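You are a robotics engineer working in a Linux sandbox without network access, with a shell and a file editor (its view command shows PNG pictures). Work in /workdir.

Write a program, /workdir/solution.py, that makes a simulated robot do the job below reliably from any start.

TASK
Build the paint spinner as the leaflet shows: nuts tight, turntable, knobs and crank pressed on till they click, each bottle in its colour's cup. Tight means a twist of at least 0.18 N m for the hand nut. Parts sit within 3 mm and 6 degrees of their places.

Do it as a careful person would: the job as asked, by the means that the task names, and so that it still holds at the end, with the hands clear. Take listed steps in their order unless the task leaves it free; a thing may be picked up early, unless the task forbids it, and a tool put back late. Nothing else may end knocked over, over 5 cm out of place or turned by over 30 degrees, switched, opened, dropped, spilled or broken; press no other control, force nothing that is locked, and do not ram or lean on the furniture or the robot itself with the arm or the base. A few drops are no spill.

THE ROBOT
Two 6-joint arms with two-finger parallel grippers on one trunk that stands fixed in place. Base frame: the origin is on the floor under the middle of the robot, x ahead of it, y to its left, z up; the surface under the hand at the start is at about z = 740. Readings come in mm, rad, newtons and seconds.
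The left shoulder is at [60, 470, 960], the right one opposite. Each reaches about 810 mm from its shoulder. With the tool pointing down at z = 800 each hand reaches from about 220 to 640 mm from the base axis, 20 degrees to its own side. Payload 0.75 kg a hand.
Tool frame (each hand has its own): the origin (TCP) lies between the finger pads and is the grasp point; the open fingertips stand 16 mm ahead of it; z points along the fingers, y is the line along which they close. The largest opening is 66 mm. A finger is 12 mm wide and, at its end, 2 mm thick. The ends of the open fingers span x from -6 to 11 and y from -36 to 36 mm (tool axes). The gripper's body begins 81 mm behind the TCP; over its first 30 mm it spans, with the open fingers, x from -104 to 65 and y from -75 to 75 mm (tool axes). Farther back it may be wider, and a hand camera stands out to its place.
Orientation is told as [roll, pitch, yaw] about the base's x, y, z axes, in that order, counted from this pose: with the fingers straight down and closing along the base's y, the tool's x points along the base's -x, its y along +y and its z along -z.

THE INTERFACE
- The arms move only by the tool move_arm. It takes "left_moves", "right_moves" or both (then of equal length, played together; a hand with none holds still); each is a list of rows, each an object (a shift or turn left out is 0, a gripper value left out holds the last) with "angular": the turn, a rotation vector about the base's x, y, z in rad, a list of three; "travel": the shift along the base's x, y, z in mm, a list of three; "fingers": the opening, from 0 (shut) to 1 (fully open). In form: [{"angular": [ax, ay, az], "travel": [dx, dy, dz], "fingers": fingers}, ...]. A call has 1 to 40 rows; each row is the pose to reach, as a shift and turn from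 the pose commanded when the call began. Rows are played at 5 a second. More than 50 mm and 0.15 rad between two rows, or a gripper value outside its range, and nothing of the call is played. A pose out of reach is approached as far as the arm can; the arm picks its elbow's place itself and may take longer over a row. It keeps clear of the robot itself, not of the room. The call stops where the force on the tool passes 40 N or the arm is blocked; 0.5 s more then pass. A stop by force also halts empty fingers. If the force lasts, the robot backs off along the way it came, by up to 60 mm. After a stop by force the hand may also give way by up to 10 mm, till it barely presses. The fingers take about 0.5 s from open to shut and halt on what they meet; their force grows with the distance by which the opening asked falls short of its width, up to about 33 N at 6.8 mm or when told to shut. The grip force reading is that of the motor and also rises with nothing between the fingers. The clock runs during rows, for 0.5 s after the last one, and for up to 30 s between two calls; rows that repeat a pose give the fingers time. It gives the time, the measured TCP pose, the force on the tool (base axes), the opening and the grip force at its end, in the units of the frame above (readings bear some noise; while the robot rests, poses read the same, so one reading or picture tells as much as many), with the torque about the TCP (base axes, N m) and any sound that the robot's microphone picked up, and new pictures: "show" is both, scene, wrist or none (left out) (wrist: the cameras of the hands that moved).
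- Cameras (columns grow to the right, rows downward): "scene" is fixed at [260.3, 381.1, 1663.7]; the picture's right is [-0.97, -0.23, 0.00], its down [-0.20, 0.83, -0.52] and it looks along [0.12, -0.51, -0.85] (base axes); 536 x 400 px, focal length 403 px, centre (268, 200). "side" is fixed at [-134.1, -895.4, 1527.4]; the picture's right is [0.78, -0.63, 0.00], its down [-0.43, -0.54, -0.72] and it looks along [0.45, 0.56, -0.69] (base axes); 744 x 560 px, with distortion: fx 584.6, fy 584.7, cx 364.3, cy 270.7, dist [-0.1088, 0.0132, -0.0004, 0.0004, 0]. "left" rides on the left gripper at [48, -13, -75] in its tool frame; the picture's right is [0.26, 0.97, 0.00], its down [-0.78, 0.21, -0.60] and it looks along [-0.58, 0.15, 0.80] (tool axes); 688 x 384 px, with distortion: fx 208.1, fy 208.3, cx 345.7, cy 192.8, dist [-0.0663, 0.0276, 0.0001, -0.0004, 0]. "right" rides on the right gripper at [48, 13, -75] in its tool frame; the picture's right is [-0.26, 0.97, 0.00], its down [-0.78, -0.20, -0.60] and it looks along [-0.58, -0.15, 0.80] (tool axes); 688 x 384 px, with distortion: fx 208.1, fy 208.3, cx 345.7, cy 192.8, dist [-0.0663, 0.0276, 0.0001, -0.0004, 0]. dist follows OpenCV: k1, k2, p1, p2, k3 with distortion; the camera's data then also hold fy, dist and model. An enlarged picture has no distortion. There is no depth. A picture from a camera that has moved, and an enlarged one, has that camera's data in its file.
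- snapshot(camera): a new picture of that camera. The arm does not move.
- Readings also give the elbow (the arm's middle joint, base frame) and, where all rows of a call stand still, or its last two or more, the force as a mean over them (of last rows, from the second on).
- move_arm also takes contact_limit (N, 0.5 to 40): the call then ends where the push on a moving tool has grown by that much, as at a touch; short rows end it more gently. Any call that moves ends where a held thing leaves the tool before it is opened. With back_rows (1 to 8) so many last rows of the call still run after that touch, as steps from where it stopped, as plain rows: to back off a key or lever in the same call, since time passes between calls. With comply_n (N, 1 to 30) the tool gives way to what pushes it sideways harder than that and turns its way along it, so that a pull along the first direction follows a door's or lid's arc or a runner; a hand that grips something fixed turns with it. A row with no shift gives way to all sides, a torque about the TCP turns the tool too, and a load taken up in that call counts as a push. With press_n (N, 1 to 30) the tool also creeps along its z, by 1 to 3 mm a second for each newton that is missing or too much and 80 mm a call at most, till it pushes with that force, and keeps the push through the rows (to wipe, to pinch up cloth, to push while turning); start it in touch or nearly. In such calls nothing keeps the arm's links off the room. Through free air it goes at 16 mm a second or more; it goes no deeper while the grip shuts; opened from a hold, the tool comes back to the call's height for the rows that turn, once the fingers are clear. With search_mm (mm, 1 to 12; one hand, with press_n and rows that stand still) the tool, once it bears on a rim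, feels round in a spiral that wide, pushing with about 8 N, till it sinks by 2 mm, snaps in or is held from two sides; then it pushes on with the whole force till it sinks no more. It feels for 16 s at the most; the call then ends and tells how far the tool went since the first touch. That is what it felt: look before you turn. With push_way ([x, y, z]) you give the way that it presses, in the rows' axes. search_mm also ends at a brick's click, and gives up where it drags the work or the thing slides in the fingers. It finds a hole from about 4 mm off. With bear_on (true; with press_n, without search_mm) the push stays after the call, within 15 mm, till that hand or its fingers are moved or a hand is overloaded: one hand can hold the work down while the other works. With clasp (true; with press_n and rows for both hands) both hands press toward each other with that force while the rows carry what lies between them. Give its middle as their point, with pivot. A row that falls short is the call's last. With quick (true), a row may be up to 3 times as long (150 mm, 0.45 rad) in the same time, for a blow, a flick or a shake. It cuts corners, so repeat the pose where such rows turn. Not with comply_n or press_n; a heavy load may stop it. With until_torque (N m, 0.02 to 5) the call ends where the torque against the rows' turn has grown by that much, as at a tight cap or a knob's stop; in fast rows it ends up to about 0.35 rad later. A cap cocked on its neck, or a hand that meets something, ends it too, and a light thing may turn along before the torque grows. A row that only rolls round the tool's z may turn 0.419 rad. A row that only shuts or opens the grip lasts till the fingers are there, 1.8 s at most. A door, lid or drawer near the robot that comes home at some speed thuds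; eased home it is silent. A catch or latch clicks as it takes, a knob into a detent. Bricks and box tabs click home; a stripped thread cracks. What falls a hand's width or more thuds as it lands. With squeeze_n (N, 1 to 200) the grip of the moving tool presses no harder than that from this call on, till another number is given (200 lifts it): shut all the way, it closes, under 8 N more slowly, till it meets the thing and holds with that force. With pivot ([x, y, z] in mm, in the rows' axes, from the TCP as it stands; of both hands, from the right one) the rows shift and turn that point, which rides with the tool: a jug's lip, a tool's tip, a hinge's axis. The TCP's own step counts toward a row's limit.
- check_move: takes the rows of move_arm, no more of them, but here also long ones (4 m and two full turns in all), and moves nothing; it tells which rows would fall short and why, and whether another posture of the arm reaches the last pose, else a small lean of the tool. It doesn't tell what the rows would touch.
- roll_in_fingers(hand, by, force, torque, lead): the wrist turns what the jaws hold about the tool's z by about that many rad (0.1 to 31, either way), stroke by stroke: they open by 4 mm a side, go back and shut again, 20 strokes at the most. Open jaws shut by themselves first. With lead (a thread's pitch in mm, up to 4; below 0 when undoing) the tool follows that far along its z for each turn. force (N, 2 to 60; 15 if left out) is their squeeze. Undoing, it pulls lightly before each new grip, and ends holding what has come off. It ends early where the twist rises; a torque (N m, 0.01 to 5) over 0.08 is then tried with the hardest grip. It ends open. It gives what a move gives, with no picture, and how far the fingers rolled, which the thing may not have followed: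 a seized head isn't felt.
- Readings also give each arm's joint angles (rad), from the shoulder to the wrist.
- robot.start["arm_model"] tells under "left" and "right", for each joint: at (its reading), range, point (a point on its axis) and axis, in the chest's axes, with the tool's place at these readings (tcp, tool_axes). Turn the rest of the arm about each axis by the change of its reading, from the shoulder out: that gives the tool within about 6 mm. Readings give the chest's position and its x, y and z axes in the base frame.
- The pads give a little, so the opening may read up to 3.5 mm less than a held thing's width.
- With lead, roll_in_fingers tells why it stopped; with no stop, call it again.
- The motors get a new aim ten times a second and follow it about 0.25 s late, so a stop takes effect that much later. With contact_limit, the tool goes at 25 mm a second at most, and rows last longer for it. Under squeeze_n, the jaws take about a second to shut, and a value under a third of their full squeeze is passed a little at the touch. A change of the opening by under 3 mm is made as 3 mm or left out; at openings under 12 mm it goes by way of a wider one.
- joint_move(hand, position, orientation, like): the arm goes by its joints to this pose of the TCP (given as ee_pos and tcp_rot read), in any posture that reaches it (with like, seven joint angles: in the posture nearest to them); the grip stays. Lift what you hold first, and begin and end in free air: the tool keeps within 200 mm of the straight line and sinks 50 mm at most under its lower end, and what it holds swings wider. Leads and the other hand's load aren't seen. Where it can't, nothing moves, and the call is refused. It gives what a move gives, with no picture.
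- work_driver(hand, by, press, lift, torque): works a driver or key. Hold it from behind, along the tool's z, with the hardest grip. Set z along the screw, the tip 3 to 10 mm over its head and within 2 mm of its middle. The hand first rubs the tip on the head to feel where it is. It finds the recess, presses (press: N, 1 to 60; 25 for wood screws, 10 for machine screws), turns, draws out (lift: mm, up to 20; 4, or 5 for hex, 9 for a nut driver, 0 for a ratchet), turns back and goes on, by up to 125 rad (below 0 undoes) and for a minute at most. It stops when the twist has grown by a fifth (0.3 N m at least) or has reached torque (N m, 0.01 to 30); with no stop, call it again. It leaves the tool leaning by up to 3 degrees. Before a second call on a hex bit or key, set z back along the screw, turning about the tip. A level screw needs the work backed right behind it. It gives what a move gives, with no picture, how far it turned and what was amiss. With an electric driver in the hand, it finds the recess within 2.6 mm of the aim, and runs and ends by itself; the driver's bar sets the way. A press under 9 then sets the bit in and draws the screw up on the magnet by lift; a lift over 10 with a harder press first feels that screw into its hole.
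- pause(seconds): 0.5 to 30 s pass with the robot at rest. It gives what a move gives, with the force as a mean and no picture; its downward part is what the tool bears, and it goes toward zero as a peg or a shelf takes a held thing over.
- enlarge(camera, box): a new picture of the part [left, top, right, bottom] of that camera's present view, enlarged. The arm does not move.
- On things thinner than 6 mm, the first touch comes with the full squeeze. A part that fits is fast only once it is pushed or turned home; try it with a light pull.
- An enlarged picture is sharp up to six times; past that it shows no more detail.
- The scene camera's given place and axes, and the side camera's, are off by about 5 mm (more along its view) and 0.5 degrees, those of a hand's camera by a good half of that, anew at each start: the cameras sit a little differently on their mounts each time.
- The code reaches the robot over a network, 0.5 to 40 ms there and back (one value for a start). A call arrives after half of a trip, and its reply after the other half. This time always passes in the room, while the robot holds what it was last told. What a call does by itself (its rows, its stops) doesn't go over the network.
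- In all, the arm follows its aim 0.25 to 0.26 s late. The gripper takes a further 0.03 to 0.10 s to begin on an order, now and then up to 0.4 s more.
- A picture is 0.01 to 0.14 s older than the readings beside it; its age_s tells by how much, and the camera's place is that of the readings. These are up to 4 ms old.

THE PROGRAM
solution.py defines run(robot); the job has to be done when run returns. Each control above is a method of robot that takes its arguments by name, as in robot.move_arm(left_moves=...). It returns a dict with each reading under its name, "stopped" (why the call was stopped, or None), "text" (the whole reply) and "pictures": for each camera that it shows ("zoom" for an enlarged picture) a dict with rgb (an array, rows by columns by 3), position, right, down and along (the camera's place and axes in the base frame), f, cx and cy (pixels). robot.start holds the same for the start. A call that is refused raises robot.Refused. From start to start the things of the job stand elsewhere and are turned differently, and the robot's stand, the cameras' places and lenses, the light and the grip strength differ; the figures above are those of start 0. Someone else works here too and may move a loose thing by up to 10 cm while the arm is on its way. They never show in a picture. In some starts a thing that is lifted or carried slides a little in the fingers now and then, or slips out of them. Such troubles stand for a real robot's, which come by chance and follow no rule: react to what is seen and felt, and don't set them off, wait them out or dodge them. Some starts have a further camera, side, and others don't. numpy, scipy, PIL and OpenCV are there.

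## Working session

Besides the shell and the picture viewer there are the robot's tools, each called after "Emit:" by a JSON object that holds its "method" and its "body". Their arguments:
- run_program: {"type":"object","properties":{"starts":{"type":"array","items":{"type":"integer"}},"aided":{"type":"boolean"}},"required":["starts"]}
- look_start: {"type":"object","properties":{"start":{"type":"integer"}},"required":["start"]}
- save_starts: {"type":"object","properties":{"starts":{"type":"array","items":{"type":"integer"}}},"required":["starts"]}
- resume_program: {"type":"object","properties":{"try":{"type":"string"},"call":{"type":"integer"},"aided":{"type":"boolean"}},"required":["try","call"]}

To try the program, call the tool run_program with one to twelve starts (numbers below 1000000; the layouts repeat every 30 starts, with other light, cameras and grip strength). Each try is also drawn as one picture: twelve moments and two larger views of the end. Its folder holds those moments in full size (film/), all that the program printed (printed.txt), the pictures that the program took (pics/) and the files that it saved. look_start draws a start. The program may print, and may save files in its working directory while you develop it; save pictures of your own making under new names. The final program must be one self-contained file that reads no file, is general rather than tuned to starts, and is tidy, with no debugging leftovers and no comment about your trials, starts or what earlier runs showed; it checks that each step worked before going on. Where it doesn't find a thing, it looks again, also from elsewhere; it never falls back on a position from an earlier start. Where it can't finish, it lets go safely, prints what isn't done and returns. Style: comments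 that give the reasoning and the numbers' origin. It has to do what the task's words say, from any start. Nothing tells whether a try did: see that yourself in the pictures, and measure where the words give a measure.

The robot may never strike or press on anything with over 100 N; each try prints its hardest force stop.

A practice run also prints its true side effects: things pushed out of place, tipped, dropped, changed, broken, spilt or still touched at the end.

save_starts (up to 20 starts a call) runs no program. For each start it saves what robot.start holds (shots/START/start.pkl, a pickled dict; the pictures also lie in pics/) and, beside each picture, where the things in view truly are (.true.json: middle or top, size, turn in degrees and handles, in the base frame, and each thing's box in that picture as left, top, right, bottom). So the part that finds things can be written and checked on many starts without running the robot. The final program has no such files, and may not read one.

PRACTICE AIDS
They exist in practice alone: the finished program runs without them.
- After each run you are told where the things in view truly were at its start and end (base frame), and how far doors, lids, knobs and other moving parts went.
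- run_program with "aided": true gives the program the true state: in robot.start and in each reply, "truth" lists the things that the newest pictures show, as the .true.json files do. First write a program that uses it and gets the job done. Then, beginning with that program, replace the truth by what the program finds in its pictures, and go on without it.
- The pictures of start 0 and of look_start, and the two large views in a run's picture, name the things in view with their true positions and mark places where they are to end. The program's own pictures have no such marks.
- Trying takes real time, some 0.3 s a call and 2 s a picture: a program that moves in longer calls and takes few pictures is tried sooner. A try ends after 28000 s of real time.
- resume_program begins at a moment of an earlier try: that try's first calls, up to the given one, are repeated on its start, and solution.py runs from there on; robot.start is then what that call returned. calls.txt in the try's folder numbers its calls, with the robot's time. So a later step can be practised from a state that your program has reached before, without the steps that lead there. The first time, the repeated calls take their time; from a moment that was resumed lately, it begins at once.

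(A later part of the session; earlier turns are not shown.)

View /workdir/runs/003_start0/film.png

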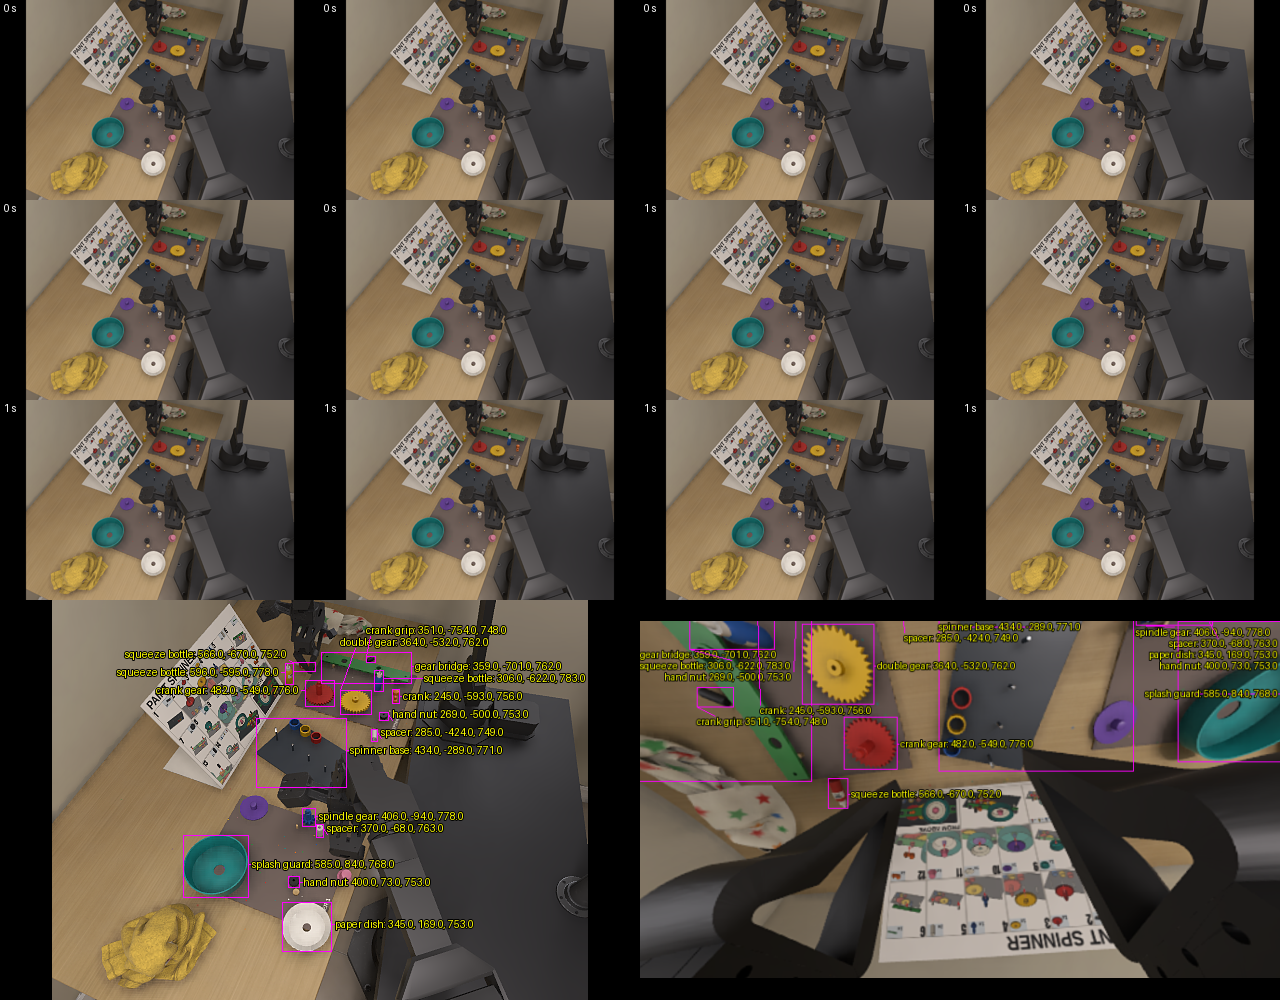

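```bash
cd /workdir; mkdir -p v; python3 - <<'E'
import cv2,numpy as np
d='runs/003_start0/'
im=[cv2.imread(d+f'z{i}.png') for i in range(8)]
a=np.vstack([np.hstack([im[6],im[7]]),np.hstack([im[3],im[4]]),np.hstack([im[0],im[1]])])
cv2.imwrite('v/leaf.png',a[::-1,::-1])
E
```

```text
(no output)
```

View /workdir/v/leaf.png

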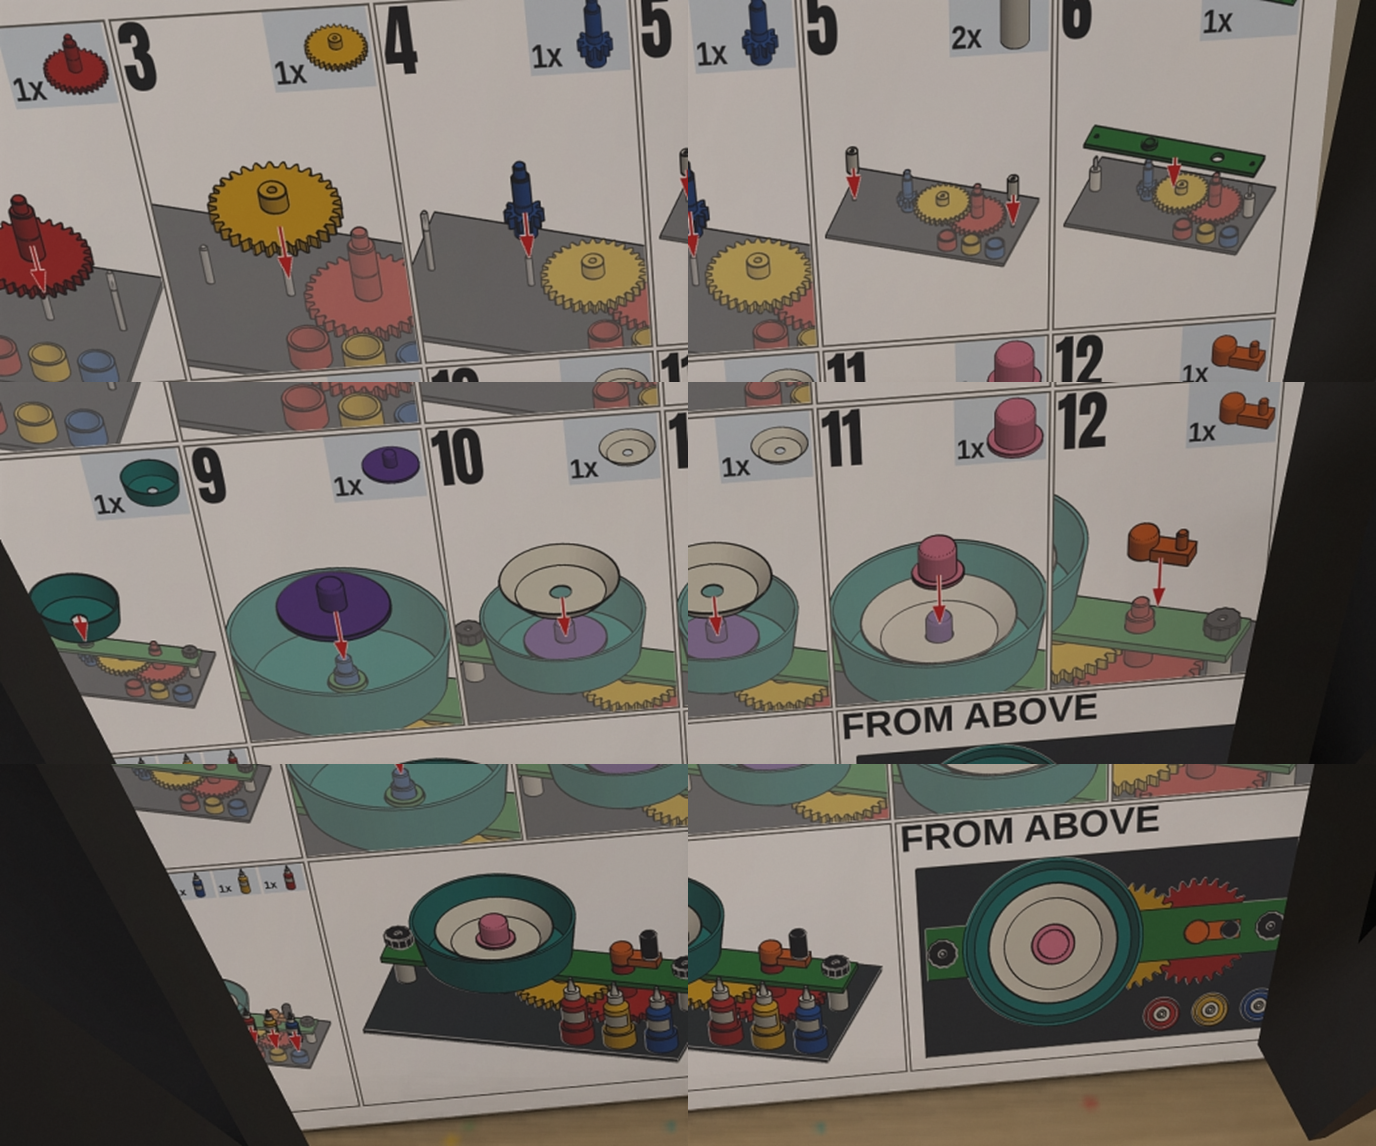

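View /workdir/runs/003_start0/z_side.png

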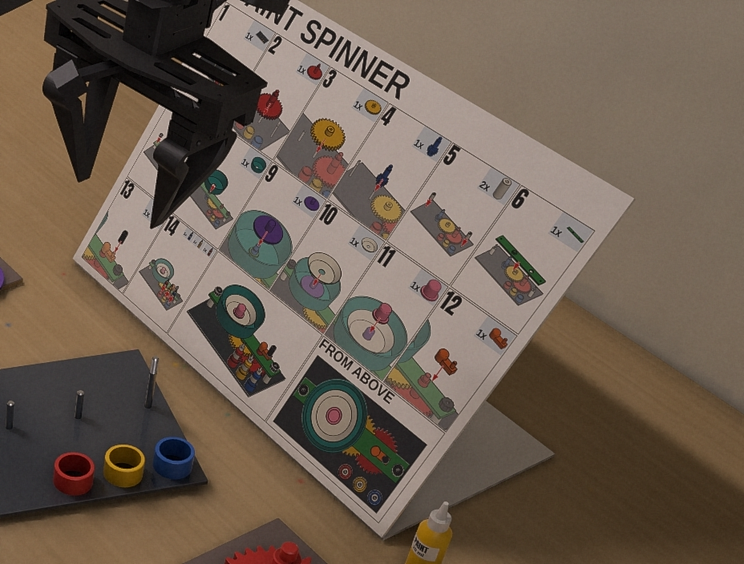

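View /workdir/runs/003_start0/z_base.png

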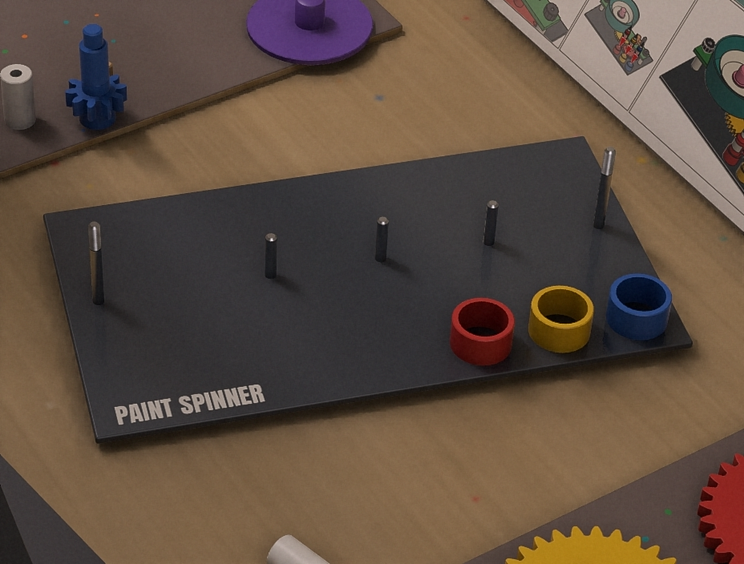

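View /workdir/runs/003_start0/z_m2.png

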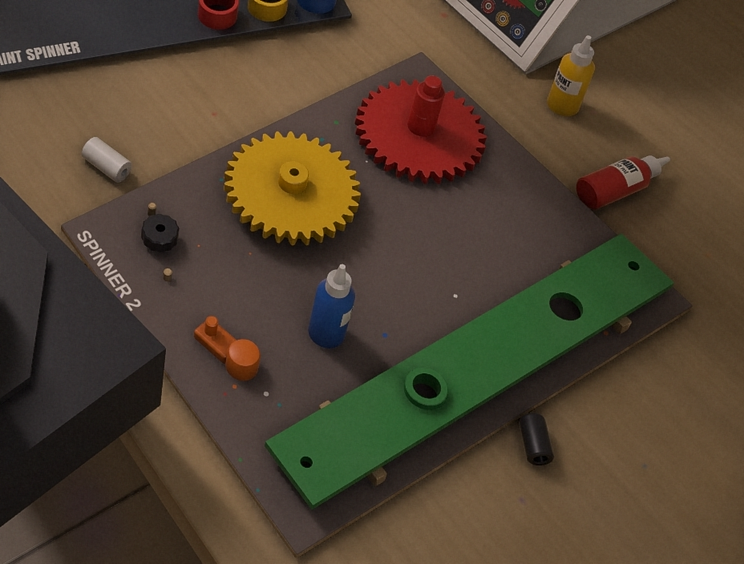

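View /workdir/runs/003_start0/z_m1.png

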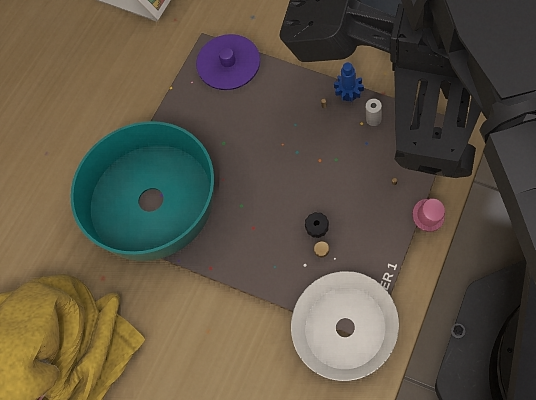

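```bash
cd /workdir; cat > tr.py <<'E'
import json,glob,pickle,numpy as np
def truth(s):
    T={}
    for f in glob.glob(f'/workdir/shots/{s}/pics/*.true.json'):
        for t in json.load(open(f))['things']:
            T[(t['name'],tuple(t['centre']))]=t
    return [T[k] for k in sorted(T)]
def start(s): return pickle.load(open(f'/workdir/shots/{s}/start.pkl','rb'))
E
python3 - <<'E'
from tr import *
import collections
by=collections.defaultdict(list)
for s in range(30):
    for t in truth(s): by[t['name']].append((s,t))
for n,l in by.items():
    c=np.array([t['centre'] for s,t in l])
    print(n,len(l),'x',c[:,0].min(),c[:,0].max(),'y',c[:,1].min(),c[:,1].max(),'z',sorted(set(c[:,2])), 'sizes',set(tuple(t['size']) for s,t in l))
    print('    tilts',collections.Counter(t['tilt'] for s,t in l))
for s in range(30):
    T=truth(s); d=start(s)
    b=[t for t in T if t['name']=='spinner base'][0]; g=[t for t in T if t['name']=='gear bridge'][0]
    print(s,b['centre'],b['yaw'],'bridge',g['centre'],g['yaw'],list(d['pictures']),d['pictures']['scene']['position'],d['pictures']['scene']['f'],[ (t['name'][:7],t['centre'][:2]) for t in T if t['tilt']>5 and t['name']!='crank grip'])
E
```

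```text
crank 30 x 193.0 609.0 y -665.0 -409.0 z [np.float64(756.0)] sizes {(47.0, 21.0, 21.0)}
    tilts Counter({0: 29, 17: 1})
crank gear 30 x 426.0 710.0 y -610.0 -307.0 z [np.float64(770.0), np.float64(776.0)] sizes {(95.0, 94.0, 60.0)}
    tilts Counter({0: 30})
crank grip 30 x 253.0 710.0 y -812.0 -425.0 z [np.float64(748.0), np.float64(754.0), np.float64(760.0)] sizes {(16.0, 16.0, 28.0)}
    tilts Counter({90: 28, 0: 2})
double gear 30 x 310.0 553.0 y -611.0 -326.0 z [np.float64(762.0)] sizes {(95.0, 94.0, 33.0)}
    tilts Counter({0: 30})
gear bridge 30 x 288.0 608.0 y -780.0 -489.0 z [np.float64(754.0), np.float64(760.0), np.float64(762.0)] sizes {(300.0, 46.0, 12.0)}
    tilts Counter({0: 28, 20: 1, 21: 1})
hand nut 60 x 201.0 558.0 y -691.0 360.0 z [np.float64(747.0), np.float64(748.0), np.float64(750.0), np.float64(753.0)] sizes {(26.0, 26.0, 15.0)}
    tilts Counter({0: 55, 9: 1, 35: 1, 31: 1, 7: 1, 33: 1})
paper dish 30 x 258.0 486.0 y 86.0 344.0 z [np.float64(752.0), np.float64(753.0)] sizes {(109.0, 106.0, 14.0)}
    tilts Counter({0: 21, 7: 5, 6: 3, 1: 1})
spacer 60 x 240.0 568.0 y -581.0 123.0 z [np.float64(749.0), np.float64(753.0), np.float64(757.0), np.float64(763.0)] sizes {(18.0, 17.0, 34.0)}
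    tilts Counter({0: 53, 90: 5, 72: 2})
spindle gear 30 x 277.0 554.0 y -184.0 127.0 z [np.float64(756.0), np.float64(778.0), np.float64(779.0)] sizes {(34.0, 35.0, 64.0)}
    tilts Counter({0: 27, 5: 2, 93: 1})
spinner base 30 x 400.0 567.0 y -336.0 -80.0 z [np.float64(771.0)] sizes {(310.0, 170.0, 63.0)}
    tilts Counter({0: 30})
splash guard 30 x 484.0 663.0 y -31.0 317.0 z [np.float64(767.0), np.float64(768.0)] sizes {(150.0, 146.0, 44.0)}
    tilts Counter({0: 27, 4: 2, 5: 1})
squeeze bottle 90 x 302.0 813.0 y -835.0 -245.0 z [np.float64(752.0), np.float64(778.0), np.float64(783.0)] sizes {(24.0, 24.0, 75.0)}
    tilts Counter({0: 87, 90: 3})
0 [434.0, -289.0, 771.0] -26.0 bridge [359.0, -701.0, 762.0] -8.0 ['scene', 'right', 'left', 'side'] [ 260.3  381.1 1663.7] 402.8 [('spacer', [285.0, -424.0]), ('squeeze', [566.0, -670.0])]
1 [432.0, -273.0, 771.0] 161.0 bridge [370.0, -681.0, 762.0] -10.0 ['scene', 'right', 'left', 'side'] [ 884.1  292.1 1530.8] 432.6 []
2 [476.0, -147.0, 771.0] -5.0 bridge [509.0, -590.0, 762.0] 5.0 ['scene', 'right', 'left', 'side'] [ 131.  -739.9 1662.7] 424.7 []
3 [557.0, -210.0, 771.0] 6.0 bridge [583.0, -576.0, 762.0] 6.0 ['scene', 'right', 'left', 'side'] [  44.1 -903.3 1400.9] 485.8 []
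4 [467.0, -191.0, 771.0] -91.0 bridge [441.0, -604.0, 762.0] -1.0 ['scene', 'right', 'left', 'side'] [ -47.3  304.7 1606.2] 467.1 []
5 [466.0, -285.0, 771.0] -94.0 bridge [432.0, -705.0, 762.0] -5.0 ['scene', 'right', 'left', 'side'] [  90.8 -826.5 1694.9] 385.5 []
6 [545.0, -150.0, 771.0] 0.0 bridge [608.0, -560.0, 762.0] 12.0 ['scene', 'right', 'left', 'side'] [-277.1  184.1 1449.7] 533.3 [('hand nu', [270.0, 170.0]), ('spacer', [462.0, -8.0])]
7 [480.0, -189.0, 771.0] -84.0 bridge [487.0, -632.0, 760.0] 177.0 ['scene', 'right', 'left', 'side'] [ 262.9 -752.7 1755.2] 364.3 [('gear br', [487.0, -632.0]), ('paper d', [318.0, 270.0])]
8 [485.0, -322.0, 771.0] -4.0 bridge [403.0, -780.0, 762.0] -10.0 ['scene', 'right', 'left', 'side'] [   58.1 -1046.   1502.1] 447.0 [('paper d', [486.0, 89.0])]
9 [473.0, -230.0, 771.0] -96.0 bridge [409.0, -638.0, 762.0] -6.0 ['scene', 'right', 'left', 'side'] [ 814.4 -728.6 1636. ] 350.3 [('hand nu', [313.0, 127.0]), ('spacer', [290.0, 12.0])]
10 [499.0, -170.0, 771.0] 162.0 bridge [517.0, -570.0, 762.0] 1.0 ['scene', 'right', 'left', 'side'] [  92.1 -849.4 1493.8] 464.0 []
11 [400.0, -311.0, 771.0] 172.0 bridge [288.0, -722.0, 762.0] -14.0 ['scene', 'right', 'left', 'side'] [ 402.1  436.  1616.2] 425.3 [('spindle', [291.0, -184.0])]
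12 [462.0, -276.0, 771.0] -99.0 bridge [387.0, -692.0, 762.0] -7.0 ['scene', 'right', 'left', 'side'] [  36.2 -920.7 1565.5] 435.5 [('paper d', [389.0, 202.0])]
13 [486.0, -80.0, 771.0] -78.0 bridge [541.0, -489.0, 762.0] 9.0 ['scene', 'right', 'left', 'side'] [-102.5 -734.9 1998.9] 549.5 [('squeeze', [724.0, -375.0])]
14 [506.0, -175.0, 771.0] -99.0 bridge [418.0, -580.0, 762.0] -5.0 ['scene', 'right', 'left', 'side'] [-251.5 -844.8 1883.7] 549.5 [('spacer', [287.0, 41.0])]
15 [458.0, -334.0, 771.0] -173.0 bridge [420.0, -772.0, 762.0] -3.0 ['scene', 'right', 'left', 'side'] [   75.4 -1010.2  1557.2] 387.5 [('paper d', [371.0, 108.0])]
16 [488.0, -324.0, 771.0] -92.0 bridge [451.0, -736.0, 762.0] -2.0 ['scene', 'right', 'left', 'side'] [-123.1 -965.9 1460.2] 430.7 [('hand nu', [302.0, -3.0])]
17 [412.0, -336.0, 771.0] -3.0 bridge [342.0, -711.0, 762.0] -9.0 ['scene', 'right', 'left', 'side'] [  53.5 -957.7 1591.3] 431.2 [('hand nu', [276.0, 16.0])]
18 [526.0, -137.0, 771.0] 5.0 bridge [580.0, -569.0, 762.0] 9.0 ['scene', 'right', 'left', 'side'] [ 522.7  870.5 1691.8] 528.1 [('crank', [396.0, -513.0])]
19 [500.0, -85.0, 771.0] -79.0 bridge [556.0, -495.0, 762.0] 11.0 ['scene', 'right', 'left', 'side'] [-173.5  489.2 1429.8] 520.6 [('hand nu', [374.0, 360.0])]
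20 [528.0, -96.0, 771.0] -77.0 bridge [590.0, -499.0, 762.0] 12.0 ['scene', 'right', 'left', 'side'] [-142.2  425.7 1536.8] 434.3 [('paper d', [308.0, 338.0]), ('squeeze', [771.0, -395.0])]
21 [482.0, -125.0, 771.0] -79.0 bridge [599.0, -578.0, 754.0] -168.0 ['scene', 'right', 'left', 'side'] [ 220.6 -906.6 1618.5] 417.0 [('gear br', [599.0, -578.0])]
22 [490.0, -85.0, 771.0] -80.0 bridge [538.0, -490.0, 762.0] 8.0 ['scene', 'right', 'left', 'side'] [-178.5  443.  1527.2] 486.3 [('spacer', [444.0, 78.0])]
23 [567.0, -95.0, 771.0] -20.0 bridge [605.0, -506.0, 762.0] -3.0 ['scene', 'right', 'left', 'side'] [ 424.4 -760.9 1699.2] 387.5 []
24 [519.0, -319.0, 771.0] -91.0 bridge [449.0, -732.0, 762.0] -2.0 ['scene', 'right', 'left', 'side'] [  87.6 -985.7 1570.3] 485.1 [('paper d', [343.0, 145.0])]
25 [494.0, -207.0, 771.0] -90.0 bridge [468.0, -642.0, 762.0] 6.0 ['scene', 'right', 'left', 'side'] [ 449.1 -864.  1660.6] 346.8 []
26 [483.0, -263.0, 771.0] -174.0 bridge [538.0, -641.0, 762.0] 8.0 ['scene', 'right', 'left', 'side'] [ 249.8 -962.1 2017.2] 491.6 [('paper d', [336.0, 216.0])]
27 [440.0, -107.0, 771.0] 95.0 bridge [481.0, -511.0, 762.0] 6.0 ['scene', 'right', 'left', 'side'] [ 303.4 -849.3 1548.5] 385.1 [('paper d', [277.0, 344.0]), ('spacer', [435.0, 62.0])]
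28 [486.0, -234.0, 771.0] -12.0 bridge [467.0, -630.0, 762.0] 0.0 ['scene', 'right', 'left', 'side'] [ 824.3  347.8 1653.6] 419.4 [('spacer', [406.0, -72.0])]
29 [490.0, -87.0, 771.0] -81.0 bridge [505.0, -499.0, 762.0] 7.0 ['scene', 'right', 'left', 'side'] [-226.4  487.6 1386.1] 509.2 []
```

```bash
cd /workdir; python3 - <<'E'
import cv2,numpy as np
for k in range(3):
    im=[cv2.imread(f'shots/{s}/pics/000_scene.png') for s in range(k*10,k*10+10)]
    print([i.shape for i in im])
    im=[cv2.resize(i,(536,400)) for i in im]
    for j,i in enumerate(im): cv2.putText(i,str(k*10+j),(5,25),0,0.9,(0,255,255),2)
    im+= [im[0]*0]*2
    cv2.imwrite(f'v/sc{k}.jpg',np.vstack([np.hstack(im[r*3:r*3+3]) for r in range(4)]))
E
```

```text
[(400, 536, 3), (400, 536, 3), (400, 536, 3), (400, 536, 3), (400, 536, 3), (400, 536, 3), (400, 536, 3), (400, 536, 3), (400, 536, 3), (400, 536, 3)]
[(400, 536, 3), (400, 536, 3), (400, 536, 3), (400, 536, 3), (400, 536, 3), (400, 536, 3), (400, 536, 3), (400, 536, 3), (400, 536, 3), (400, 536, 3)]
[(400, 536, 3), (400, 536, 3), (400, 536, 3), (400, 536, 3), (400, 536, 3), (400, 536, 3), (400, 536, 3), (400, 536, 3), (400, 536, 3), (400, 536, 3)]
```

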